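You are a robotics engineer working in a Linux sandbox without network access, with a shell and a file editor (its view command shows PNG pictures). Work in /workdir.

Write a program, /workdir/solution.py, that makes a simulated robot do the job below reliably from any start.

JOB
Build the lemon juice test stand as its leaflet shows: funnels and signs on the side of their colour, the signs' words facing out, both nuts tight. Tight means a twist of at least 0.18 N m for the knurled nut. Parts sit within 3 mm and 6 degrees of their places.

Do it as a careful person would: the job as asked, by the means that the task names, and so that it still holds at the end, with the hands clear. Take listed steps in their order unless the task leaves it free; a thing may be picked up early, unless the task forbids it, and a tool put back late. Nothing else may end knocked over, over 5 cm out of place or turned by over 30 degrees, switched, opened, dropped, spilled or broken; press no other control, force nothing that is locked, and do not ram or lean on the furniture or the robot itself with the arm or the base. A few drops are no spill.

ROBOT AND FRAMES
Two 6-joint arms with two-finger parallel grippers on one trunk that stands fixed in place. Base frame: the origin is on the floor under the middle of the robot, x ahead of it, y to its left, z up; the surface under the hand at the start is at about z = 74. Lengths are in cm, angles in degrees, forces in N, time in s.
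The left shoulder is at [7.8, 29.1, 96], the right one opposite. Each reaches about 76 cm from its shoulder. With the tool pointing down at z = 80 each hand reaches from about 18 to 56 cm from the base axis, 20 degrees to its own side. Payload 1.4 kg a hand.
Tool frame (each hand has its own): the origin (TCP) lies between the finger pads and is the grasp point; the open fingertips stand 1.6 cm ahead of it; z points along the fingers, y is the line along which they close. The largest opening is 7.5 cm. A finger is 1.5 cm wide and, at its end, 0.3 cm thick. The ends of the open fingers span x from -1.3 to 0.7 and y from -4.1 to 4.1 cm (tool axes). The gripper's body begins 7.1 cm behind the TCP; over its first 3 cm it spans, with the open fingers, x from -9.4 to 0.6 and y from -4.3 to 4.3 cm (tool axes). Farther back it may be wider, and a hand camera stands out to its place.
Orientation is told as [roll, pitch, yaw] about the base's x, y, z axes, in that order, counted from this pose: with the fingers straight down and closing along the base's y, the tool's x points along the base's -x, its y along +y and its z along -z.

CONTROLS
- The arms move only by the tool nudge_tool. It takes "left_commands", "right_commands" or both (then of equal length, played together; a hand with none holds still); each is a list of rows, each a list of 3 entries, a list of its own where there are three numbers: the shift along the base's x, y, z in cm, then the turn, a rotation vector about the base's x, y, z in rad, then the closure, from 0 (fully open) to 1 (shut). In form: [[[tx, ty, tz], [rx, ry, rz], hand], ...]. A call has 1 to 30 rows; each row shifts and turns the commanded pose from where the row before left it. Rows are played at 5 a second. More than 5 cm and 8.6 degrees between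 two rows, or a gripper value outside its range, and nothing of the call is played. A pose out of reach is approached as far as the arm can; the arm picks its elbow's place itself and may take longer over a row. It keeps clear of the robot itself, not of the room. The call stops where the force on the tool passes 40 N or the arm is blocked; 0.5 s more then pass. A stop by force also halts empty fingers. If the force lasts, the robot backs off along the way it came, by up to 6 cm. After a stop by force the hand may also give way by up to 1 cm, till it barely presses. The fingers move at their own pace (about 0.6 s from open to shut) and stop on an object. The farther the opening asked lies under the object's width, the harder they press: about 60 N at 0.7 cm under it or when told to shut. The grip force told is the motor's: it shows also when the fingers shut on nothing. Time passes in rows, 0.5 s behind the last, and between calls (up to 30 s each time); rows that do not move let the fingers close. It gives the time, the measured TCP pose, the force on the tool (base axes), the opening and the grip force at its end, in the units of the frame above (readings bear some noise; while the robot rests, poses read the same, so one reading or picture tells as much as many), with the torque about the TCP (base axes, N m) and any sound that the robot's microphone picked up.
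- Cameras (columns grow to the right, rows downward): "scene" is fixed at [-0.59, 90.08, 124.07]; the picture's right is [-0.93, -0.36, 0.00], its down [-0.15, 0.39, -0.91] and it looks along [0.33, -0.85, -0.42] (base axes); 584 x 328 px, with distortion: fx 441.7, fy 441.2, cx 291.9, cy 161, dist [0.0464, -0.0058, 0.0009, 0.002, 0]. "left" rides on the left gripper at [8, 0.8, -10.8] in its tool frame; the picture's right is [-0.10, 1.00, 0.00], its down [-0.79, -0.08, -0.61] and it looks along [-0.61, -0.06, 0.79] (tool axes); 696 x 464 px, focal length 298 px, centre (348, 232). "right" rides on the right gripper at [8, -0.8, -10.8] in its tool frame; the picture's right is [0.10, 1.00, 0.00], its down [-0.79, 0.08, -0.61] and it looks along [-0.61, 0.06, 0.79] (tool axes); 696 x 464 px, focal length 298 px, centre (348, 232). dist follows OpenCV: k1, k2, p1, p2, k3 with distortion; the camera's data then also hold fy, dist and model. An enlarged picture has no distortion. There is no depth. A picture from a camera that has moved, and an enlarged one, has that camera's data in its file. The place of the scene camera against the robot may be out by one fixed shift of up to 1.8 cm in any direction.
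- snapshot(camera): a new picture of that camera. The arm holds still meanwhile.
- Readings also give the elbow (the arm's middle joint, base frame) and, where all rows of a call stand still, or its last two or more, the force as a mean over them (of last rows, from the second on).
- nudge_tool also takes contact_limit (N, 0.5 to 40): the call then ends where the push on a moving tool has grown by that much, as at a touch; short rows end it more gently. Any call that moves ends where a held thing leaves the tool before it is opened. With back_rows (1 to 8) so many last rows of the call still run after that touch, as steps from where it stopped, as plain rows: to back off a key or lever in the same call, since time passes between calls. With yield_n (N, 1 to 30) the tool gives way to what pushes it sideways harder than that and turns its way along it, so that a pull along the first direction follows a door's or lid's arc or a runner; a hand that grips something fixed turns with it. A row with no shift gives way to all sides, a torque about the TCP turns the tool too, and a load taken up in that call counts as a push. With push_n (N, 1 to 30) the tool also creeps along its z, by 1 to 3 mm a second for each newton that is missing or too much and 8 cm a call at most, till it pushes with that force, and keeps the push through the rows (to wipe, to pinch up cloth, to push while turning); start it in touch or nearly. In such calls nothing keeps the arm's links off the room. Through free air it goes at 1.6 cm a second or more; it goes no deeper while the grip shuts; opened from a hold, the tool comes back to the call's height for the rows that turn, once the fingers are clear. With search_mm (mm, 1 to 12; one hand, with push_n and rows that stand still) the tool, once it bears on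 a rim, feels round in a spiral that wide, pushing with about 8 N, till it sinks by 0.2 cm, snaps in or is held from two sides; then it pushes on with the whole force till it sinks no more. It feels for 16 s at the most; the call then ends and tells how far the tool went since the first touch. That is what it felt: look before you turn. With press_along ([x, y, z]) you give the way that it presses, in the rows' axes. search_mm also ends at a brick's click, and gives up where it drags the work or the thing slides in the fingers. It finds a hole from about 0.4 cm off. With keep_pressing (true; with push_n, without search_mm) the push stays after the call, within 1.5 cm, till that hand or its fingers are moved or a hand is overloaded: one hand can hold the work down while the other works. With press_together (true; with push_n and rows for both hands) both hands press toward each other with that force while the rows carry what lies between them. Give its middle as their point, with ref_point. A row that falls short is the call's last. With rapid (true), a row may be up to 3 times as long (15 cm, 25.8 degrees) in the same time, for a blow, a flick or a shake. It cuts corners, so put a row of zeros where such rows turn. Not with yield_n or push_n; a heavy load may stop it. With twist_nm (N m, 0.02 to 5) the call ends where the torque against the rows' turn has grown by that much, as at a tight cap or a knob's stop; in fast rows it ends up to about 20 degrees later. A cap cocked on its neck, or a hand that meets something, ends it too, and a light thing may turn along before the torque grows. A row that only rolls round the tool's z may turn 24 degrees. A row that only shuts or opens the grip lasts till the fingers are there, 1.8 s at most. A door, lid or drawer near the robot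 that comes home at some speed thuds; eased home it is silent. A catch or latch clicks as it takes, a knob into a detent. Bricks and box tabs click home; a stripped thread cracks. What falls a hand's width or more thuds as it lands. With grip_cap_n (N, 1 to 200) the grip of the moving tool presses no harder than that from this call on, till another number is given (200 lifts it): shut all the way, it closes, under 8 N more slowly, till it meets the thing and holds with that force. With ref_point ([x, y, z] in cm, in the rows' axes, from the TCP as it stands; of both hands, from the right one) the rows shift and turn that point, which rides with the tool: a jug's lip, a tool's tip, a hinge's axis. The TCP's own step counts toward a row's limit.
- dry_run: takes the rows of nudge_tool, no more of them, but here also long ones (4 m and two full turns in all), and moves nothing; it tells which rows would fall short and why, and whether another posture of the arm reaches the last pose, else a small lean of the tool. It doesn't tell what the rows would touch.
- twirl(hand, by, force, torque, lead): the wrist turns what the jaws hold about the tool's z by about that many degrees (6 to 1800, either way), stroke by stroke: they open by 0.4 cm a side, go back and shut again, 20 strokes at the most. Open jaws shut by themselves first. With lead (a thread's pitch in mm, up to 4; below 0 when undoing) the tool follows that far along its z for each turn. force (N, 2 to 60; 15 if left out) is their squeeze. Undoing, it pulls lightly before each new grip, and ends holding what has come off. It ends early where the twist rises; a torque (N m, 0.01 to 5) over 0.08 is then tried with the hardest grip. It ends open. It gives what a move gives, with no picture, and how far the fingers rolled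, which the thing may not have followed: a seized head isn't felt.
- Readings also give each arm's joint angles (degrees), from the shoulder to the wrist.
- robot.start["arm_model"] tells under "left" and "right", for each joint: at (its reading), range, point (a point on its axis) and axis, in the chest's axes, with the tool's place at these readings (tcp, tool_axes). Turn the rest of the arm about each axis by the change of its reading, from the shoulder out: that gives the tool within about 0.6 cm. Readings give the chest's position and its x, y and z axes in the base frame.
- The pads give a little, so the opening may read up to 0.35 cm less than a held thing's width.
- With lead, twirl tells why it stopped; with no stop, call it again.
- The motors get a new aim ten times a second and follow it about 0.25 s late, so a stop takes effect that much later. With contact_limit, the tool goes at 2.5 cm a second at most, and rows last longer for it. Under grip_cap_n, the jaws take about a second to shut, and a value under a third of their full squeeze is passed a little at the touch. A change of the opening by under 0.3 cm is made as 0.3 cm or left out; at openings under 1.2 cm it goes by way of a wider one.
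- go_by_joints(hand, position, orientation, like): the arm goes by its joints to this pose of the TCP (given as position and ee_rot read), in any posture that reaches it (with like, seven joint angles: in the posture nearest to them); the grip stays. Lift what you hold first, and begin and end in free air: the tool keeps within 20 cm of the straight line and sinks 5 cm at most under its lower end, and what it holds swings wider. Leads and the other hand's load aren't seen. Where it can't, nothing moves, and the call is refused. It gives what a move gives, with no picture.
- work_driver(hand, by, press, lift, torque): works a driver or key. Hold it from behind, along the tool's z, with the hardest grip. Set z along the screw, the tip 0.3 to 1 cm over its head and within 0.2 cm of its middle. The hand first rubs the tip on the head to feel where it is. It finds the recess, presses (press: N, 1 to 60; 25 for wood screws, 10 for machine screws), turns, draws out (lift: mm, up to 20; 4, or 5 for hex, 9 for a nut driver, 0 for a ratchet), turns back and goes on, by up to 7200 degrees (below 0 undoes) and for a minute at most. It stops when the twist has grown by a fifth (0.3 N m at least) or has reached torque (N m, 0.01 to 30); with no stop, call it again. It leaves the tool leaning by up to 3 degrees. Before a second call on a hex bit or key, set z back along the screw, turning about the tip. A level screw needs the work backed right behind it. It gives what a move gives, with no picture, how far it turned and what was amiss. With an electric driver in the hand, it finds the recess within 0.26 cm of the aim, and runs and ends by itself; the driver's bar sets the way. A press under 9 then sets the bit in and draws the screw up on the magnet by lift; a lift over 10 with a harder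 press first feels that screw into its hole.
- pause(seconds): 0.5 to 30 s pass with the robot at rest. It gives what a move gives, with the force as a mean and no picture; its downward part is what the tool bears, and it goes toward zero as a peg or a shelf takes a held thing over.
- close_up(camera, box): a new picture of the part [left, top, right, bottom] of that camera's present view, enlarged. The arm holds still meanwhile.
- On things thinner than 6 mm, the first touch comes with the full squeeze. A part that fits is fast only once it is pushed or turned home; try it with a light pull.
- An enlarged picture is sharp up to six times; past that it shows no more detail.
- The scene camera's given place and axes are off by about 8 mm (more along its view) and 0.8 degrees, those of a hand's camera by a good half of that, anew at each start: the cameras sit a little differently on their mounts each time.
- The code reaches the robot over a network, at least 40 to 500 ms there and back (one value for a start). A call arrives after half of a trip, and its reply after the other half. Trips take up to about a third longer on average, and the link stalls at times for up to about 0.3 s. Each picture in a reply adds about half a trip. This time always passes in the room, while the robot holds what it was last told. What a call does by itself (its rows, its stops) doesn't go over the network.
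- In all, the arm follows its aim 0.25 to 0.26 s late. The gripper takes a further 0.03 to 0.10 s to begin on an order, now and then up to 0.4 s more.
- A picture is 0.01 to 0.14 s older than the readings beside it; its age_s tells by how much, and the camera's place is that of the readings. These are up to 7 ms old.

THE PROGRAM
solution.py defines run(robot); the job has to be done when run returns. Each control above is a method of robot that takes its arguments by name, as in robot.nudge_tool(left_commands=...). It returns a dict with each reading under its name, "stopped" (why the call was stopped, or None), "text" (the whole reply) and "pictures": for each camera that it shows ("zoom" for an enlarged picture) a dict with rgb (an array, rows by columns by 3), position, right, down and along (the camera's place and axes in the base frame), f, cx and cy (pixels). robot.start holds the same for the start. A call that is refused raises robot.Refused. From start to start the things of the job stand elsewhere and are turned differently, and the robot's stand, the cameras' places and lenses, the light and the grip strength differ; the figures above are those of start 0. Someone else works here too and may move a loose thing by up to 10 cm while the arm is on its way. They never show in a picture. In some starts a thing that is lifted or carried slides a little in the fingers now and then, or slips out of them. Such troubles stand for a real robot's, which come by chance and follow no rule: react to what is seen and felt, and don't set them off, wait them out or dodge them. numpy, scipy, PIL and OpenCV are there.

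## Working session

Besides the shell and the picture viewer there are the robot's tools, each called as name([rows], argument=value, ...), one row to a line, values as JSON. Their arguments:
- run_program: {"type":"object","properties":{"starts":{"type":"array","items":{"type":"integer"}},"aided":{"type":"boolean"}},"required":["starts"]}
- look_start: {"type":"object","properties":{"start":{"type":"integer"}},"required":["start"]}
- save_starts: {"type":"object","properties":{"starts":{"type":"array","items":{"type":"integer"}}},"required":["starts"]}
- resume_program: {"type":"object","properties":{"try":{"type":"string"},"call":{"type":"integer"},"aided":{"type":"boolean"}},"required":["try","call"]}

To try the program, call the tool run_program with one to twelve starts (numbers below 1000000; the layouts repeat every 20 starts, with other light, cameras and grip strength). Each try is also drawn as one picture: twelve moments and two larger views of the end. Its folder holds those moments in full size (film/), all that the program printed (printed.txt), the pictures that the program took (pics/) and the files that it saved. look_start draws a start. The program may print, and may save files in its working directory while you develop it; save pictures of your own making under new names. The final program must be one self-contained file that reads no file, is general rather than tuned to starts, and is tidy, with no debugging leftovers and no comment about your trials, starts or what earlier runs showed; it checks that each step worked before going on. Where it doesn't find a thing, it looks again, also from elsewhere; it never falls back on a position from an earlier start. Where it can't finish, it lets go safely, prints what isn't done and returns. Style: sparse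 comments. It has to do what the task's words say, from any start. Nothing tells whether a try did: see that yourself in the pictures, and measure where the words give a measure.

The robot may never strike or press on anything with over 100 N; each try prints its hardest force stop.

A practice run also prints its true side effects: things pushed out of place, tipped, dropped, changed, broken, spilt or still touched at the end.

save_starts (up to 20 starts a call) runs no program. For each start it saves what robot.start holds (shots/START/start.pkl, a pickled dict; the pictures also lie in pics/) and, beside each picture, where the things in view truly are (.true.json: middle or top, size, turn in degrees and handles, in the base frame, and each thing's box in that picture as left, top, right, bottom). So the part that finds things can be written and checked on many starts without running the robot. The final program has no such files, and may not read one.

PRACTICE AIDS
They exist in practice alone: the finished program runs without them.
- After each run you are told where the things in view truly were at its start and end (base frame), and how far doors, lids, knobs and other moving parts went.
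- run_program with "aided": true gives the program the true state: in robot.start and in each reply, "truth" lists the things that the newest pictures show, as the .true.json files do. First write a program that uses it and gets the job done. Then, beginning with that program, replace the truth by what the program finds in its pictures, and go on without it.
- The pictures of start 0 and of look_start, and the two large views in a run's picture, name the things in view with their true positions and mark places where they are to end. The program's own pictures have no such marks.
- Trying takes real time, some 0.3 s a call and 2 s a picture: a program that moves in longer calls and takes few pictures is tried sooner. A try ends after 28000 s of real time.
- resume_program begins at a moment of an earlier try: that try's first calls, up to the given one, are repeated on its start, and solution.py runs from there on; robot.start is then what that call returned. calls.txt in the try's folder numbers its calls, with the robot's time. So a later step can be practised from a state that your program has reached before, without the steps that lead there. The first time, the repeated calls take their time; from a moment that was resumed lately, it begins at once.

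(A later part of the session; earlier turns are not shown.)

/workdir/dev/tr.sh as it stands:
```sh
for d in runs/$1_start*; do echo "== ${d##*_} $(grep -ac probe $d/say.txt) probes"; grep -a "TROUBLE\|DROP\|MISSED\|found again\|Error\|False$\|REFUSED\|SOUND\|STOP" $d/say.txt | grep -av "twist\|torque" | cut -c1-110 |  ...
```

run_program(starts=[103,105,110,115,116,117,118,119,108,111,113,100])

```text
start 103: the program ran to its end; ended at 2203 s after 1043 calls; force stops 0; side effects: none; picture: runs/048_start103/film.png
truly, at the start (base frame, cm): marble slab middle [58.3, -2.9, 75.1], turned -76.0 degrees; funnel bridge middle [38.9, -14.5, 74.6], turned -91.0 degrees; square post middle [62.1, 32.5, 81.4], turned -74.0 degrees; test glass middle [36.4, 6.2, 77.8], turned 34.0 degrees; blue sign middle [58.7, 23.2, 77.7], turned -74.0 degrees; blue funnel middle [63.3, -38.7, 76.7], turned -70.0 degrees; pip sieve middle [48.3, -27.5, 75.6], turned -89.0 degrees; reamer cone middle [38.7, -35.2, 76.7], turned -153.0 degrees; square post middle [64.1, 25.5, 81.4], turned -74.0 degrees; test glass middle [43.0, 16.4, 77.8], turned 123.0 degrees; red sign middle [56.3, 31.7, 77.7], turned -74.0 degrees; red funnel middle [60.0, -25.2, 76.7], turned -87.0 degrees; pip sieve middle [49.4, -47.3, 75.6], turned 26.0 degrees; reamer cone middle [35.6, -44.3, 76.7], turned 27.0 degrees; knurled nut middle [46.4, 27.3, 74.8], turned 107.0 degrees; knurled nut middle [36.8, 34.8, 74.8], turned -94.0 degrees
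truly, at the end (base frame, cm): marble slab middle [58.3, -2.9, 75.1], turned -76.0 degrees; funnel bridge middle [59.3, -2.6, 87.0], turned -75.0 degrees; square post middle [56.1, 9.5, 81.6], turned -76.0 degrees; test glass middle [60.5, -7.6, 79.3], turned 3.0 degrees; blue sign middle [51.6, 6.5, 77.5], turned 105.0 degrees; blue funnel middle [63.3, -38.7, 76.7], turned -70.0 degrees; pip sieve middle [48.3, -27.5, 75.6], turned -89.0 degrees; reamer cone middle [38.7, -35.2, 76.7], turned -153.0 degrees; square post middle [62.4, -14.7, 81.6], turned -168.0 degrees; test glass middle [57.9, 2.5, 79.3], turned 122.0 degrees; red sign middle [56.9, -14.4, 77.5], turned -76.0 degrees; red funnel middle [60.0, -25.2, 76.7], turned -87.0 degrees; pip sieve middle [49.4, -47.3, 75.6], turned 26.0 degrees; reamer cone middle [35.6, -44.3, 76.7], turned 27.0 degrees; knurled nut middle [62.4, -14.7, 88.4], turned 1.0 degrees; knurled nut middle [36.8, 34.8, 74.8], turned -94.0 degrees
Not done: nut on the red side, nut on the blue side, funnel on the red side, funnel on the blue side, sieve on the red side, sieve on the blue side, cone on the red side, cone on the blue side

start 105: the program ran to its end; ended at 2499 s after 1080 calls; force stops 0; side effects: none; picture: runs/048_start105/film.png
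truly, at the start (base frame, cm): marble slab middle [58.4, -1.2, 75.1], turned -77.0 degrees; funnel bridge middle [42.0, 1.1, 74.6], turned -96.0 degrees; square post middle [68.4, 31.9, 81.4], turned -90.0 degrees; test glass middle [38.9, 27.7, 77.8], turned -57.0 degrees; blue sign middle [62.7, 23.9, 77.7], turned -90.0 degrees; blue funnel middle [69.5, -43.1, 76.7], turned 81.0 degrees; pip sieve middle [42.1, -44.9, 75.6], turned -159.0 degrees; reamer cone middle [38.9, -30.5, 76.7], turned 129.0 degrees; square post middle [68.5, 24.7, 81.4], turned -90.0 degrees; test glass middle [51.0, 35.8, 77.8], turned 174.0 degrees; red sign middle [62.6, 32.7, 77.7], turned -90.0 degrees; red funnel middle [61.9, -24.5, 76.7], turned -83.0 degrees; pip sieve middle [48.9, -25.7, 75.6], turned 3.0 degrees; reamer cone middle [54.1, -50.5, 76.7], turned -141.0 degrees; knurled nut middle [45.3, 22.8, 74.8], turned -81.0 degrees; knurled nut middle [33.7, 12.4, 74.8], turned -95.0 degrees
truly, at the end (base frame, cm): marble slab middle [58.4, -1.2, 75.1], turned -77.0 degrees; funnel bridge middle [59.4, -0.9, 87.0], turned -77.0 degrees; square post middle [56.7, 11.2, 81.6], turned -170.0 degrees; test glass middle [60.5, -6.0, 79.3], turned -121.0 degrees; blue sign middle [52.0, 8.4, 77.5], turned -77.0 degrees; blue funnel middle [57.4, 4.1, 87.9], turned -77.0 degrees; pip sieve middle [58.4, 4.3, 91.2], turned -168.0 degrees; reamer cone middle [60.7, -5.9, 92.7], turned -167.0 degrees; square post middle [62.1, -13.2, 81.6], turned -170.0 degrees; test glass middle [58.3, 4.1, 79.3], turned 95.0 degrees; red sign middle [56.7, -12.6, 77.5], turned 102.0 degrees; red funnel middle [59.7, -6.2, 87.9], turned -77.0 degrees; pip sieve middle [60.7, -5.9, 91.2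], turned 12.0 degrees; reamer cone middle [58.4, 4.4, 92.7], turned -77.0 degrees; knurled nut middle [56.7, 11.3, 88.4], turned -136.0 degrees; knurled nut middle [62.1, -13.2, 88.4], turned -171.0 degrees
The stand is built.

start 110: the program ran to its end; ended at 3690 s after 1392 calls; force stops 0; side effects: none; picture: runs/048_start110/film.png
truly, at the start (base frame, cm): marble slab middle [55.4, 12.6, 75.1], turned -96.0 degrees; funnel bridge middle [38.5, 13.2, 74.6], turned 94.0 degrees; square post middle [53.4, 42.4, 81.4], turned -93.0 degrees; test glass middle [49.1, 60.0, 77.8], turned 72.0 degrees; blue sign middle [47.1, 34.8, 77.7], turned -93.0 degrees; blue funnel middle [64.6, -23.1, 76.7], turned -64.0 degrees; pip sieve middle [51.2, -21.3, 75.6], turned 90.0 degrees; reamer cone middle [29.6, -13.3, 76.7], turned 4.0 degrees; square post middle [52.9, 35.2, 81.4], turned -93.0 degrees; test glass middle [65.9, 41.0, 77.8], turned 42.0 degrees; red sign middle [47.6, 43.6, 77.7], turned -93.0 degrees; red funnel middle [58.6, -9.8, 76.7], turned 106.0 degrees; pip sieve middle [40.3, -31.7, 75.6], turned -96.0 degrees; reamer cone middle [37.7, -19.7, 76.7], turned 82.0 degrees; knurled nut middle [29.2, 27.1, 74.8], turned 174.0 degrees; knurled nut middle [52.5, 50.9, 74.8], turned -13.0 degrees
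truly, at the end (base frame, cm): marble slab middle [55.4, 12.6, 75.1], turned -96.0 degrees; funnel bridge middle [56.2, 12.4, 87.0], turned 84.0 degrees; square post middle [57.6, 24.8, 81.6], turned -98.0 degrees; test glass middle [56.9, 17.7, 79.3], turned -24.0 degrees; blue sign middle [52.3, 23.7, 77.5], turned 84.0 degrees; blue funnel middle [32.8, 14.3, 76.4], turned -87.0 degrees; pip sieve middle [51.2, -21.3, 75.6], turned 90.0 degrees; reamer cone middle [29.6, -13.3, 76.7], turned 4.0 degrees; square post middle [55.0, 0.1, 81.6], turned -97.0 degrees; test glass middle [55.7, 7.3, 79.3], turned -38.0 degrees; red sign middle [50.1, 2.3, 77.5], turned 84.0 degrees; red funnel middle [54.8, 7.3, 87.9], turned -96.0 degrees; pip sieve middle [40.3, -31.7, 75.6], turned -96.0 degrees; reamer cone middle [37.7, -19.7, 76.7], turned 82.0 degrees; knurled nut middle [55.0, 0.1, 88.4], turned 121.0 degrees; knurled nut middle [57.6, 24.8, 88.4], turned -75.0 degrees
Stopped: the blue funnel could not be put in its place.
Not done: funnel on the blue side, sieve on the red side, sieve on the blue side, cone on the red side, cone on the blue side

start 115: the program ran to its end; ended at 2573 s after 1186 calls; force stops 0; side effects: none; picture: runs/048_start115/film.png
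truly, at the start (base frame, cm): marble slab middle [58.6, -1.8, 75.1], turned -90.0 degrees; funnel bridge middle [38.8, -3.0, 74.6], turned -91.0 degrees; square post middle [64.9, 31.2, 81.4], turned -98.0 degrees; test glass middle [41.4, 31.2, 77.8], turned 77.0 degrees; blue sign middle [58.1, 24.0, 77.7], turned -98.0 degrees; blue funnel middle [65.4, -44.0, 76.7], turned -26.0 degrees; pip sieve middle [47.1, -26.5, 75.6], turned -74.0 degrees; reamer cone middle [35.6, -28.9, 76.7], turned -111.0 degrees; square post middle [64.0, 24.0, 81.4], turned -98.0 degrees; test glass middle [51.6, 27.7, 77.8], turned -79.0 degrees; red sign middle [59.3, 32.8, 77.7], turned -98.0 degrees; red funnel middle [62.8, -26.6, 76.7], turned 96.0 degrees; pip sieve middle [45.3, -40.5, 75.6], turned 86.0 degrees; reamer cone middle [35.1, -38.7, 76.7], turned -136.0 degrees; knurled nut middle [45.1, -6.9, 74.8], turned 65.0 degrees; knurled nut middle [31.0, -5.6, 74.8], turned -174.0 degrees
truly, at the end (base frame, cm): marble slab middle [58.6, -1.9, 75.1], turned -90.0 degrees; funnel bridge middle [59.6, -1.8, 87.0], turned -90.0 degrees; square post middle [59.6, 10.6, 81.6], turned -92.0 degrees; test glass middle [59.6, 3.3, 79.3], turned 48.0 degrees; blue sign middle [54.4, 8.9, 77.5], turned 90.0 degrees; blue funnel middle [58.7, 3.4, 87.9], turned -90.0 degrees; pip sieve middle [59.7, -6.9, 91.2], turned -90.0 degrees; reamer cone middle [59.8, -6.8, 92.7], turned -90.0 degrees; square post middle [59.7, -14.3, 81.6], turned 178.0 degrees; test glass middle [59.7, -7.0, 79.3], turned -123.0 degrees; red sign middle [54.5, -12.6, 77.5], turned 90.0 degrees; red funnel middle [58.7, -6.9, 87.9], turned -91.0 degrees; pip sieve middle [59.6, 3.5, 91.2],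 turned -180.0 degrees; reamer cone middle [59.6, 3.4, 92.7], turned 0.0 degrees; knurled nut middle [59.7, -14.3, 88.4], turned 17.0 degrees; knurled nut middle [59.6, 10.6, 88.4], turned -163.0 degrees
The stand is built.

start 116: the program ran to its end; ended at 2073 s after 867 calls; force stops 0; side effects: none; picture: runs/048_start116/film.png
truly, at the start (base frame, cm): marble slab middle [49.2, 11.6, 75.1], turned -87.0 degrees; funnel bridge middle [32.5, 11.2, 74.6], turned -88.0 degrees; square post middle [50.5, 40.8, 81.4], turned -91.0 degrees; test glass middle [22.4, 17.8, 77.8], turned 78.0 degrees; blue sign middle [44.6, 32.8, 77.7], turned -91.0 degrees; blue funnel middle [57.2, -27.9, 76.7], turned 72.0 degrees; pip sieve middle [34.6, -16.1, 75.6], turned 25.0 degrees; reamer cone middle [22.7, 3.8, 76.7], turned 164.0 degrees; square post middle [50.4, 33.6, 81.4], turned -91.0 degrees; test glass middle [37.7, 37.9, 77.8], turned 58.0 degrees; red sign middle [44.7, 41.6, 77.7], turned -91.0 degrees; red funnel middle [51.1, -12.1, 76.7], turned -99.0 degrees; pip sieve middle [34.7, -30.5, 75.6], turned 97.0 degrees; reamer cone middle [24.2, -19.1, 76.7], turned 15.0 degrees; knurled nut middle [28.9, 51.6, 74.8], turned -150.0 degrees; knurled nut middle [56.4, 40.4, 74.8], turned -71.0 degrees
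truly, at the end (base frame, cm): marble slab middle [49.2, 11.6, 75.1], turned -87.0 degrees; funnel bridge middle [50.2, 11.7, 87.0], turned -87.0 degrees; square post middle [49.6, 24.1, 81.6], turned -89.0 degrees; test glass middle [50.4, 6.5, 79.3], turned 171.0 degrees; blue sign middle [44.5, 22.1, 77.5], turned -87.0 degrees; blue funnel middle [49.1, 16.8, 87.9], turned -88.0 degrees; pip sieve middle [50.6, 6.6, 91.2], turned 94.0 degrees; reamer cone middle [50.7, 6.7, 92.7], turned 94.0 degrees; square post middle [50.9, -0.8, 81.6], turned -89.0 degrees; test glass middle [49.9, 16.9, 79.3], turned 30.0 degrees; red sign middle [45.5, 0.6, 77.5], turned 93.0 degrees; red funnel middle [49.6, 6.5, 87.9], turned -87.0 degrees; pip sieve middle [50.0, 16.8, 91.2], turned -177.0 degrees; reamer cone middle [50.0, 16.8, 92.7], turned 93.0 degrees; knurled nut middle [49.6, 24.1, 88.4], turned 27.0 degrees; knurled nut middle [50.9, -0.8, 88.4], turned -163.0 degrees
The stand is built.

start 117: the program ran to its end; ended at 2240 s after 971 calls; force stops 0; side effects: none; picture: runs/048_start117/film.png
truly, at the start (base frame, cm): marble slab middle [51.7, -1.5, 75.1], turned -95.0 degrees; funnel bridge middle [33.4, -1.1, 74.6], turned 76.0 degrees; square post middle [53.3, 29.4, 81.4], turned -94.0 degrees; test glass middle [57.8, 41.5, 77.8], turned 97.0 degrees; blue sign middle [46.9, 21.8, 77.7], turned -94.0 degrees; blue funnel middle [57.2, -36.8, 76.7], turned -97.0 degrees; pip sieve middle [40.0, -26.0, 75.6], turned -72.0 degrees; reamer cone middle [29.6, -21.2, 76.7], turned -116.0 degrees; square post middle [52.8, 22.2, 81.4], turned -94.0 degrees; test glass middle [30.6, 31.3, 77.8], turned -173.0 degrees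; red sign middle [47.6, 30.6, 77.7], turned -94.0 degrees; red funnel middle [55.6, -24.0, 76.7], turned -106.0 degrees; pip sieve middle [41.4, -43.9, 75.6], turned -159.0 degrees; reamer cone middle [55.2, -48.5, 76.7], turned 119.0 degrees; knurled nut middle [41.0, 17.3, 74.8], turned 141.0 degrees; knurled nut middle [63.9, 39.2, 74.8], turned 81.0 degrees
truly, at the end (base frame, cm): marble slab middle [51.7, -1.5, 75.1], turned -95.0 degrees; funnel bridge middle [52.6, -1.6, 87.0], turned 85.0 degrees; square post middle [53.8, 10.7, 81.6], turned -96.0 degrees; test glass middle [53.2, 3.5, 79.3], turned 45.0 degrees; blue sign middle [48.5, 9.5, 77.5], turned -95.0 degrees; blue funnel middle [52.1, 3.6, 87.9], turned -94.0 degrees; pip sieve middle [52.3, -6.8, 91.2], turned -95.0 degrees; reamer cone middle [52.3, -6.8, 92.7], turned -95.0 degrees; square post middle [51.7, -14.0, 81.6], turned 174.0 degrees; test glass middle [52.3, -6.8, 79.3], turned -164.0 degrees; red sign middle [46.7, -12.0, 77.5], turned -95.0 degrees; red funnel middle [51.4, -6.7, 87.9], turned -95.0 degrees; pip sieve middle [53.0, 3.5, 91.2], turned 174.0 degrees; reamer cone middle [53.0, 3.6, 92.7], turned 174.0 degrees; knurled nut middle [51.7, -14.0, 88.4], turned 66.0 degrees; knurled nut middle [53.8, 10.7, 88.4], turned 29.0 degrees
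The stand is built.

start 118: the program ran to its end; ended at 1816 s after 952 calls; force stops 0; side effects: none; picture: runs/048_start118/film.png
truly, at the start (base frame, cm): marble slab middle [48.4, 1.6, 75.1], turned -91.0 degrees; funnel bridge middle [33.3, 3.9, 74.6], turned -97.0 degrees; square post middle [52.6, 32.9, 81.4], turned -93.0 degrees; test glass middle [28.0, 22.7, 77.8], turned 75.0 degrees; blue sign middle [46.3, 25.3, 77.7], turned -93.0 degrees; blue funnel middle [64.9, -39.6, 76.7], turned -104.0 degrees; pip sieve middle [38.1, -22.4, 75.6], turned -90.0 degrees; reamer cone middle [46.0, -31.5, 76.7], turned 104.0 degrees; square post middle [52.2, 25.7, 81.4], turned -93.0 degrees; test glass middle [38.7, 22.8, 77.8], turned -106.0 degrees; red sign middle [46.9, 34.1, 77.7], turned -93.0 degrees; red funnel middle [52.2, -19.4, 76.7], turned -89.0 degrees; pip sieve middle [41.3, -41.0, 75.6], turned 98.0 degrees; reamer cone middle [27.9, -15.6, 76.7], turned -140.0 degrees; knurled nut middle [29.9, 43.2, 74.8], turned 101.0 degrees; knurled nut middle [33.8, 33.2, 74.8], turned -10.0 degrees
truly, at the end (base frame, cm): marble slab middle [48.4, 1.6, 75.1], turned -91.0 degrees; funnel bridge middle [49.3, 1.5, 87.0], turned -91.0 degrees; square post middle [49.6, 14.0, 81.6], turned -92.0 degrees; test glass middle [49.4, 6.7, 79.3], turned 90.0 degrees; blue sign middle [44.4, 12.4, 77.5], turned -91.0 degrees; blue funnel middle [48.6, 6.7, 87.9], turned -89.0 degrees; pip sieve middle [49.3, -3.6, 91.2], turned -89.0 degrees; reamer cone middle [49.5, 6.7, 92.7], turned 180.0 degrees; square post middle [49.2, -10.9, 81.6], turned -92.0 degrees; test glass middle [49.3, -3.6, 79.3], turned -121.0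 degrees; red sign middle [44.0, -9.1, 77.5], turned 88.0 degrees; red funnel middle [48.5, -3.6, 87.9], turned -89.0 degrees; pip sieve middle [49.5, 6.7, 91.2], turned 90.0 degrees; reamer cone middle [49.3, -3.5, 92.7], turned -179.0 degrees; knurled nut middle [49.6, 14.0, 88.4], turned -90.0 degrees; knurled nut middle [49.2, -10.9, 88.4], turned -81.0 degrees
The stand is built.

start 119: the program ran to its end; ended at 2002 s after 1032 calls; force stops 0; side effects: none; picture: runs/048_start119/film.png
truly, at the start (base frame, cm): marble slab middle [54.9, 7.7, 75.1], turned -85.0 degrees; funnel bridge middle [43.1, 7.7, 74.6], turned -91.0 degrees; square post middle [61.0, 39.3, 81.4], turned -111.0 degrees; test glass middle [72.7, 42.4, 77.8], turned -79.0 degrees; blue sign middle [52.7, 33.9, 77.7], turned -111.0 degrees; blue funnel middle [64.9, -34.3, 76.7], turned 176.0 degrees; pip sieve middle [49.3, -15.6, 75.6], turned -96.0 degrees; reamer cone middle [38.4, -33.7, 76.7], turned 50.0 degrees; square post middle [58.4, 32.6, 81.4], turned -111.0 degrees; test glass middle [42.9, 43.0, 77.8], turned 63.0 degrees; red sign middle [55.9, 42.1, 77.7], turned -111.0 degrees; red funnel middle [61.6, -15.7, 76.7], turned -90.0 degrees; pip sieve middle [49.4, -31.5, 75.6], turned -80.0 degrees; reamer cone middle [36.3, -11.2, 76.7], turned 170.0 degrees; knurled nut middle [34.9, 4.0, 74.8], turned 48.0 degrees; knurled nut middle [34.0, 33.6, 74.8], turned -13.0 degrees
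truly, at the end (base frame, cm): marble slab middle [54.9, 7.7, 75.1], turned -85.0 degrees; funnel bridge middle [55.8, 7.8, 87.0], turned -85.0 degrees; square post middle [54.8, 20.3, 81.6], turned -86.0 degrees; test glass middle [55.4, 13.0, 79.3], turned -57.0 degrees; blue sign middle [49.8, 18.0, 77.5], turned -85.0 degrees; blue funnel middle [54.4, 12.8, 87.9], turned -87.0 degrees; pip sieve middle [56.3, 2.7, 91.2], turned -84.0 degrees; reamer cone middle [55.3, 12.9, 92.7], turned -176.0 degrees; square post middle [57.0, -4.7, 81.6], turned -177.0 degrees; test glass middle [56.3, 2.6, 79.3], turned 22.0 degrees; red sign middle [51.7, -3.4, 77.5], turned 95.0 degrees; red funnel middle [55.4, 2.5, 87.9], turned -84.0 degrees; pip sieve middle [55.2, 12.9, 91.2], turned 5.0 degrees; reamer cone middle [56.3, 2.7, 92.7], turned -175.0 degrees; knurled nut middle [57.0, -4.7, 88.4], turned 8.0 degrees; knurled nut middle [54.8, 20.3, 88.4], turned 75.0 degrees
The stand is built.

start 108: the program ran to its end; ended at 1724 s after 878 calls; force stops 0; side effects: none; picture: runs/048_start108/film.png
truly, at the start (base frame, cm): marble slab middle [52.3, 8.3, 75.1], turned 99.0 degrees; funnel bridge middle [34.4, -13.3, 74.6], turned -86.0 degrees; square post middle [60.2, 44.1, 81.4], turned -71.0 degrees; test glass middle [36.0, 23.8, 77.8], turned -20.0 degrees; blue sign middle [57.4, 34.6, 77.7], turned -71.0 degrees; blue funnel middle [61.4, -30.3, 76.7], turned -100.0 degrees; pip sieve middle [48.9, -15.7, 75.6], turned -67.0 degrees; reamer cone middle [54.3, -40.4, 76.7], turned 140.0 degrees; square post middle [62.6, 37.3, 81.4], turned -71.0 degrees; test glass middle [75.6, 30.8, 77.8], turned 94.0 degrees;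 red sign middle [54.4, 42.9, 77.7], turned -71.0 degrees; red funnel middle [61.6, -15.5, 76.7], turned -93.0 degrees; pip sieve middle [48.5, -28.7, 75.6], turned -90.0 degrees; reamer cone middle [72.0, -27.0, 76.7], turned -92.0 degrees; knurled nut middle [45.0, 47.9, 74.8], turned -156.0 degrees; knurled nut middle [35.5, 30.9, 74.8], turned 5.0 degrees
truly, at the end (base frame, cm): marble slab middle [52.3, 8.3, 75.1], turned 99.0 degrees; funnel bridge middle [51.3, 8.1, 87.0], turned -81.0 degrees; square post middle [53.2, -4.2, 81.6], turned -84.0 degrees; test glass middle [50.4, 13.3, 79.3], turned -25.0 degrees; blue sign middle [58.0, -1.7, 77.5], turned -82.0 degrees; blue funnel middle [53.1, 3.2, 87.9], turned 99.0 degrees; pip sieve middle [50.7, 13.3, 91.2], turned -82.0 degrees; reamer cone middle [52.3, 3.1, 92.7], turned -172.0 degrees; square post middle [49.4, 20.5, 81.6], turned -84.0 degrees; test glass middle [52.1, 3.1, 79.3], turned 57.0 degrees; red sign middle [54.8, 19.6, 77.5], turned -82.0 degrees; red funnel middle [51.5, 13.4, 87.9], turned 98.0 degrees; pip sieve middle [52.3, 3.1, 91.2], turned -82.0 degrees; reamer cone middle [50.7, 13.3, 92.7], turned -82.0 degrees; knurled nut middle [53.2, -4.2, 88.4], turned 109.0 degrees; knurled nut middle [49.4, 20.5, 88.4], turned 50.0 degrees
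The stand is built.

start 111: the program ran to its end; ended at 2003 s after 1061 calls; force stops 0; side effects: none; picture: runs/048_start111/film.png
truly, at the start (base frame, cm): marble slab middle [58.0, -1.2, 75.1], turned 80.0 degrees; funnel bridge middle [41.0, 0.0, 74.6], turned -95.0 degrees; square post middle [61.7, 33.3, 81.4], turned -93.0 degrees; test glass middle [30.5, -6.9, 77.8], turned -15.0 degrees; blue sign middle [55.5, 25.6, 77.7], turned -93.0 degrees; blue funnel middle [71.3, -45.9, 76.7], turned 121.0 degrees; pip sieve middle [50.5, -24.3, 75.6], turned -109.0 degrees; reamer cone middle [31.7, -15.3, 76.7], turned -78.0 degrees; square post middle [61.3, 26.1, 81.4], turned -93.0 degrees; test glass middle [76.3, 28.4, 77.8], turned -35.0 degrees; red sign middle [55.9, 34.4, 77.7], turned -93.0 degrees; red funnel middle [65.0, -30.8, 76.7], turned 86.0 degrees; pip sieve middle [45.6, -47.4, 75.6], turned 3.0 degrees; reamer cone middle [37.8, -30.0, 76.7], turned 153.0 degrees; knurled nut middle [41.1, 17.7, 74.8], turned -1.0 degrees; knurled nut middle [39.2, 35.1, 74.8], turned 98.0 degrees
truly, at the end (base frame, cm): marble slab middle [58.0, -1.2, 75.1], turned 80.0 degrees; funnel bridge middle [57.1, -1.0, 87.0], turned -100.0 degrees; square post middle [54.8, -13.3, 81.6], turned -102.0 degrees; test glass middle [57.8, 4.2, 79.3], turned 22.0 degrees; blue sign middle [60.3, -12.5, 77.5], turned 80.0 degrees; blue funnel middle [57.1, -6.3, 87.9], turned 79.0 degrees; pip sieve middle [58.1, 4.1, 91.2], turned -10.0 degrees; reamer cone middle [58.1, 4.0, 92.7], turned -10.0 degrees; square post middle [59.1, 11.3, 81.6], turned -102.0 degrees; test glass middle [56.0, -6.1, 79.3], turned -73.0 degrees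; red sign middle [64.0, 8.8, 77.5], turned -100.0 degrees; red funnel middle [58.9, 3.9, 87.9], turned 81.0 degrees; pip sieve middle [56.3, -6.2, 91.2], turned -10.0 degrees; reamer cone middle [56.4, -6.1, 92.7], turned 170.0 degrees; knurled nut middle [59.1, 11.3, 88.4], turned -28.0 degrees; knurled nut middle [54.8, -13.3, 88.4], turned -180.0 degrees
The stand is built.

start 113: the program ran to its end; ended at 220 s after 96 calls; force stops 0; side effects: none; picture: runs/048_start113/film.png
truly, at the start (base frame, cm): marble slab middle [63.7, 3.2, 75.1], turned 94.0 degrees; funnel bridge middle [47.8, 8.5, 74.6], turned -77.0 degrees; square post middle [65.9, 32.9, 81.4], turned -93.0 degrees; test glass middle [42.6, 30.5, 77.8], turned 28.0 degrees; blue sign middle [59.7, 25.2, 77.7], turned -93.0 degrees; blue funnel middle [68.9, -35.6, 76.7], turned 107.0 degrees; pip sieve middle [52.6, -24.9, 75.6], turned -69.0 degrees; reamer cone middle [45.6, -13.4, 76.7], turned -91.0 degrees; square post middle [65.5, 25.7, 81.4], turned -93.0 degrees; test glass middle [52.3, 35.1, 77.8], turned -139.0 degrees; red sign middle [60.1, 34.0, 77.7], turned -93.0 degrees; red funnel middle [67.7, -22.1, 76.7], turned 124.0 degrees; pip sieve middle [52.7, -43.4, 75.6], turned 151.0 degrees; reamer cone middle [35.3, -4.6, 76.7], turned -138.0 degrees; knurled nut middle [52.6, 27.6, 74.8], turned -127.0 degrees; knurled nut middle [42.7, 43.1, 74.8], turned -141.0 degrees
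truly, at the end (base frame, cm): marble slab middle [63.7, 3.2, 75.1], turned 94.0 degrees; funnel bridge middle [47.8, 8.5, 74.6], turned -77.0 degrees; square post middle [65.9, 32.9, 81.4], turned -93.0 degrees; test glass middle [42.6, 30.5, 77.8], turned 28.0 degrees; blue sign middle [59.7, 25.2, 77.7], turned -93.0 degrees; blue funnel middle [68.9, -35.6, 76.7], turned 107.0 degrees; pip sieve middle [52.6, -24.9, 75.6], turned -69.0 degrees; reamer cone middle [45.6, -13.4, 76.7], turned -91.0 degrees; square post middle [65.5, 25.7, 81.4], turned -93.0 degrees; test glass middle [52.3, 35.1, 77.8], turned -139.0 degrees; red sign middle [60.1, 34.0, 77.7], turned -93.0 degrees; red funnel middle [67.7, -22.1, 76.7], turned 124.0 degrees; pip sieve middle [52.7, -43.4, 75.6], turned 151.0 degrees; reamer cone middle [35.3, -4.6, 76.7], turned -138.0 degrees; knurled nut middle [52.6, 27.6, 74.8], turned -127.0 degrees; knurled nut middle [42.7, 43.1, 74.8], turned -141.0 degrees
Stopped: the red sign could not be put in its place.
Not done: sign on the red side, sign on the blue side, glass on the red side, glass on the blue side, post on the red side, post on the blue side, bridge, nut on the red side, nut on the blue side, funnel on the red side, funnel on the blue side, sieve on the red side, sieve on the blue side, cone on the red side, cone on the blue side

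start 100: the program ran to its end; ended at 1927 s after 887 calls; force stops 0; side effects: none; picture: runs/048_start100/film.png
truly, at the start (base frame, cm): marble slab middle [44.0, 4.0, 75.1], turned -101.0 degrees; funnel bridge middle [30.9, 4.5, 74.6], turned -90.0 degrees; square post middle [52.0, 36.6, 81.4], turned -79.0 degrees; test glass middle [27.8, 44.2, 77.8], turned -43.0 degrees; blue sign middle [47.8, 27.7, 77.7], turned -79.0 degrees; blue funnel middle [66.7, -37.2, 76.7], turned -74.0 degrees; pip sieve middle [36.3, -21.1, 75.6], turned 177.0 degrees; reamer cone middle [21.5, 0.7, 76.7], turned 163.0 degrees; square post middle [53.3, 29.5, 81.4], turned -79.0 degrees; test glass middle [27.2, 35.1, 77.8], turned 159.0 degrees; red sign middle [46.1, 36.3, 77.7], turned -79.0 degrees; red funnel middle [53.4, -21.8, 76.7], turned -118.0 degrees; pip sieve middle [30.1, -34.3, 75.6], turned -23.0 degrees; reamer cone middle [40.6, -33.1, 76.7], turned -130.0 degrees; knurled nut middle [35.6, 23.3, 74.8], turned -103.0 degrees; knurled nut middle [23.8, 7.9, 74.8], turned 1.0 degrees
truly, at the end (base frame, cm): marble slab middle [44.0, 4.0, 75.1], turned -101.0 degrees; funnel bridge middle [45.0, 3.8, 87.0], turned -100.0 degrees; square post middle [47.3, 16.0, 81.6], turned -103.0 degrees; test glass middle [45.9, 8.9, 79.3], turned -99.0 degrees; blue sign middle [41.9, 15.3, 77.5], turned -101.0 degrees; blue funnel middle [45.0, 9.1, 87.9], turned -100.0 degrees; pip sieve middle [44.0, -1.1, 91.2], turned -102.0 degrees; reamer cone middle [44.0, -1.1, 92.7], turned 79.0 degrees; square post middle [42.7, -8.5, 81.6], turned -102.0 degrees; test glass middle [43.9, -1.3, 79.3], turned -121.0 degrees; red sign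 middle [37.8, -5.8, 77.5], turned 79.0 degrees; red funnel middle [43.1, -1.0, 87.9], turned -99.0 degrees; pip sieve middle [45.9, 9.0, 91.2], turned -11.0 degrees; reamer cone middle [45.9, 9.1, 92.7], turned -101.0 degrees; knurled nut middle [47.3, 16.0, 88.4], turned 121.0 degrees; knurled nut middle [42.7, -8.5, 88.4], turned 32.0 degrees
The stand is built.
```

```bash
cd /workdir; sh dev/tr.sh 048 12; cut -c1-250 runs/048_start113/say.txt | head -70
```

```text
== start100 15 probes
      1     TROUBLE the fingers missed the bridge
      1     TROUBLE the glass is not where it was
      1     found again glass 1.22 [21.52 27.09 77.8 ] 0
      1    MISSED 0.03
== start103 9 probes
      1    MISSED 0.0
      1    MISSED 0.71
      1    STOP 727 stopped in row 7 (right hand): the held thing left the tool; the commanded pose is now the measure
      1     TROUBLE the nut is not on its stud
      1     found again nut 1.05 [ 62.34 -15.43  88.36] 0
      1     TROUBLE the nut is out of reach
      1     found again nut 0.99 [ 62.34 -15.46  88.36] 0
      1     TROUBLE the nut is out of reach
      1     found again nut 1.22 [ 62.36 -15.42  88.35] 0
      1     TROUBLE the nut is out of reach
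      1     found again nut 0.94 [ 62.34 -15.45  88.37] 0
      1     TROUBLE the nut is out of reach
== start105 18 probes
== start108 15 probes
== start110 10 probes
      1     TROUBLE the nut is not where it was
      1     found again nut 1.15 [28.27 19.57 74.87] 0
      1    MISSED 0.0
      1    STOP 727 stopped in row 16 (left hand): the held thing left the tool; the commanded pose is now the measure
      1    STOP 990 stopped in row 6 (left hand): the held thing left the tool; the commanded pose is now the measured
      1     DROP blue funnel [36.44 17.84 84.58]
      1     TROUBLE the blue funnel has slipped out
      1     found again blue funnel 0.77 [31.96 14.92 76.87] 58
      1     found again blue funnel 0.78 [31.87 14.88 77.15] 59
      1     found again blue funnel 0.42 [55.11 17.61 76.82] 173
      1     found again blue funnel 0.89 [28.98 16.77 79.12] 119
      1     TROUBLE the blue funnel is not where it was
== start111 15 probes
== start113 0 probes
== start115 16 probes
      1    STOP 882 stopped in row 25 (left hand): the held thing left the tool; the commanded pose is now the measure
== start116 15 probes
== start117 16 probes
== start118 15 probes
      1    STOP 546 stopped in row 10 (right hand): the held thing left the tool; the commanded pose is now the measur
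      1    STOP 699 stopped in row 17 (left hand): the held thing left the tool; the commanded pose is now the measure
      1     TROUBLE the red funnel has not stayed where it was put
      1     found again red funnel 1.13 [32.34 -5.38 76.87] 0
== start119 15 probes
      1     TROUBLE the glass is not where it was
      1     found again glass 1.35 [39.17 38.74 77.79] 0
      1    STOP 710 stopped in row 1 (left hand): the held thing left the tool; the commanded pose is now the measured
      1    MISSED 0.0
      1    STOP 977 stopped in row 8 (left hand): the held thing left the tool; the commanded pose is now the measured
      1     DROP cone [36.1  -6.56 78.42]
      1     TROUBLE the cone has slipped out
      1     found again cone 1.25 [35.54 -6.77 76.68] 0
calibrated 16 [63.21  3.03] 93.37300660300204 [[-0.02,  0.44,  0.14,  1.02, -0.26, -1.46,  0.01,  0.04,  0.12,  0.21,  0.21, -1.06, -0.38, -0.33,  0.03]), [ 0.2 ,  0.46, -0.57,  1.33,  0.58, -2.26, -0.01, -0.04, -0.06,  0.63,  0.27,  0.03,  0.14, -0.
leaflet 1.8729676
      cand red funnel 0.95 0.47 0.42 524 [ 66.48 -22.93]
      cand red funnel 0.1 0.32 0.27 499 [56.52 34.21]
      cand red funnel 0.07 0.16 0.09 473 [ 58.72 -16.88]
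      cand blue funnel 0.92 0.52 0.48 493 [ 67.33 -36.31]
      cand blue funnel 0.11 0.32 0.28 492 [58.61 25.11]
      cand blue funnel 0.04 0.17 0.12 418 [ 63.09 -27.16]
      cand cone 0.9 0.54 0.52 422 [ 45.18 -13.65]
      cand cone 0.89 0.6 0.49 434 [34.55 -4.89]
      cand cone 0.21 0.16 0.11 431 [34.17 -1.02]
      cand cone 0.18 0.16 0.1 442 [ 42.65 -11.03]
      cand sieve 0.66 0.61 0.58 469 [ 52.12 -25.12]
      cand sieve 0.6 0.56 0.53 485 [ 52.12 -43.74]
      cand sieve 0.34 0.12 0.14 426 [ 33.67 -52.63]
      cand sieve 0.23 0.14 0.11 480 [ 54.21 -52.17]
      cand nut 0.73 0.65 0.62 282 [52.15 27.58]
      cand nut 0.66 0.56 0.53 254 [42.28 43.12]
      cand nut 0.21 0.6 0.58 260 [52.15 27.4 ]
      cand nut 0.16 0.54 0.46 266 [42.14 42.78]
      cand glass 0.86 0.53 0.5 459 [51.77 35.12]
      cand glass 0.77 0.58 0.56 458 [42.16 30.52]
      cand glass 0.48 0.27 0.25 463 [54.36 37.02]
      cand glass 0.34 0.18 0.13 457 [44.59 33.5 ]
stock [ 33.5 105.  -54.   56. ] [('slab', [63.21,  3.03]), 93), ('bridge', [46.99,  8.31]), 103), ('red funnel', [ 66.48, -22.93]), 124), ('blue funnel', [ 67.33, -36.31]), 108), ('cone', [34.55, -4.89]), -18), ('cone', [ 45.18, -13.65]), 0), ('rack'
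CK 46 survey 91.3 176 27
91.3 47 red sign [('pick', 'left', 28, [59.77, 33.89])), ('air', 'right', 138, [37.46, -2.09])), ('air', 'left', 49, [36.75, -2.23])), ('seat', 'left', 49, [66.77, 14.05]))]
    see red sign 0.98 0.97 66 [-0.22  0.05 -0.14 -0.07 -0.03 -0.11]
    words [-1.57  0.07 -0.33  0.07]
121.1 50 red sign [('pick', 'left', 42, [59.55, 33.94])), ('seat', 'left', 42, [66.77, 14.05]))]
    see red sign 0.99 0.98 35 [ 0.11  0.05  0.05  0.    0.   -0.14]
    words [ 0.07  0.13  0.07 -0.35]
124.0 52 red sign [('pick', 'left', 28, [59.66, 33.99])), ('air', 'right', 138, [37.46, -2.09])), ('air', 'left', 49, [36.75, -2.23])), ('seat', 'left', 49, [66.77, 14.05]))]
    see red sign 0.97 0.96 68 [-0.06  0.04 -0.04  0.1  -0.04  0.17]
    words [-1.59  0.07 -0.33  0.07]
129.7 54 red sign [('pick', 'left', 42, [59.6 , 34.03])), ('seat', 'left', 42, [66.77, 14.05]))]
    see red sign 0.99 0.97 28 [ 0.01 -0.04  0.03  0.01 -0.   -0.19]
    words [ 0.07  0.17  0.07 -0.25]
132.6 56 red sign [('pick', 'left', 28, [59.62, 33.99])), ('air', 'right', 138, [37.46, -2.09])), ('air', 'left', 49, [36.75, -2.23])), ('seat', 'left', 49, [66.77, 14.05]))]
    see red sign 0.98 0.96 67 [-0.05  0.06 -0.07  0.08 -0.05  0.18]
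    words [-1.58  0.07 -0.33  0.07]
138.1 58 red sign [('pick', 'left', 42, [59.57, 34.05])), ('seat', 'left', 42, [66.77, 14.05]))]
    see red sign 0.99 0.99 34 [ 0.11 -0.05  0.08  0.    0.   -0.19]
    words [ 0.07  0.18  0.07 -0.11]
141.0 60 red sign [('pick', 'left', 28, [59.68, 34.  ])), ('air', 'right', 138, [37.46, -2.09])), ('air', 'left', 49, [36.75, -2.23])), ('seat', 'left', 49, [66.77, 14.05]))]
    see red sign 0.98 0.96 68 [-0.07  0.03 -0.06  0.07 -0.04  0.21]
    words [-1.58  0.07 -0.33  0.07]
146.6 62 red sign [('pick', 'left', 42, [59.61, 34.03])), ('seat', 'left', 42, [66.77, 14.05]))]
    see red sign 0.99 0.97 34 [ 0.07 -0.03  0.08 -0.01  0.   -0.07]
    words [ 0.07  0.18  0.07 -0.27]
149.4 64 red sign [('pick', 'left', 28, [59.68, 34.  ])), ('air', 'right', 138, [37.46, -2.09])), ('air', 'left', 49, [36.75, -2.23])), ('seat', 'left', 49, [66.77, 14.05]))]
    see red sign 0.98 0.97 68 [-0.04  0.04 -0.08  0.1  -0.05 -0.02]
    words [-1.59  0.07 -0.33  0.07]
154.8 66 red sign [('pick', 'left', 42, [59.63, 34.03])), ('seat', 'left', 42, [66.77, 14.05]))]
    see red sign 0.99 0.99 34 [ 0.08 -0.04  0.07 -0.    0.   -0.14]
    words [ 0.07  0.16  0.07 -0.36]
157.6 68 red sign [('pick', 'left', 28, [59.71, 33.99])), ('air', 'right', 138, [37.46, -2.09])), ('air', 'left', 49, [36.75, -2.23])), ('seat', 'left', 49, [66.77, 14.05]))]
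    see red sign 0.98 0.96 68 [-0.11  0.02 -0.08  0.08 -0.04  0.24]
    words [-1.58  0.07 -0.33  0.07]
162.8 70 red sign [('pick', 'left', 42, [59.6 , 34.01])), ('seat', 'left', 42, [66.77, 14.05]))]
    see red sign 0.99 0.97 31 [ 0.   -0.03  0.06 -0.   -0.   -0.14]
    words [ 0.07  0.15  0.07 -0.36]
165.7 72 red sign [('pick', 'left', 28, [59.6 , 33.98])), ('air', 'right', 138, [37.46, -2.09])), ('air', 'left', 49, [36.75, -2.23])), ('seat', 'left', 49, [66.77, 14.05]))]
    see red sign 0.97 0.96 68 [ 0.02  0.06 -0.03  0.1  -0.05  0.18]
    words [-1.59  0.07 -0.33  0.07]
171.1 74 red sign [('pick', 'left', 42, [59.62, 34.04])), ('seat', 'left', 42, [66.77, 14.05]))]
    see red sign 0.99 0.98 31 [ 0.04 -0.07  0.03  0.01  0.   -0.23]
    words [ 0.07  0.16  0.07 -0.3 ]
174.0 76 red sign [('pick', 'left', 28, [59.67, 33.97])), ('air', 'right', 138, [37.46, -2.09])), ('air', 'left', 49, [36.75, -2.23])), ('seat', 'left', 49, [66.77, 14.05]))]
    see red sign 0.97 0.96 68 [-0.07  0.04 -0.06  0.09 -0.04  0.13]
```

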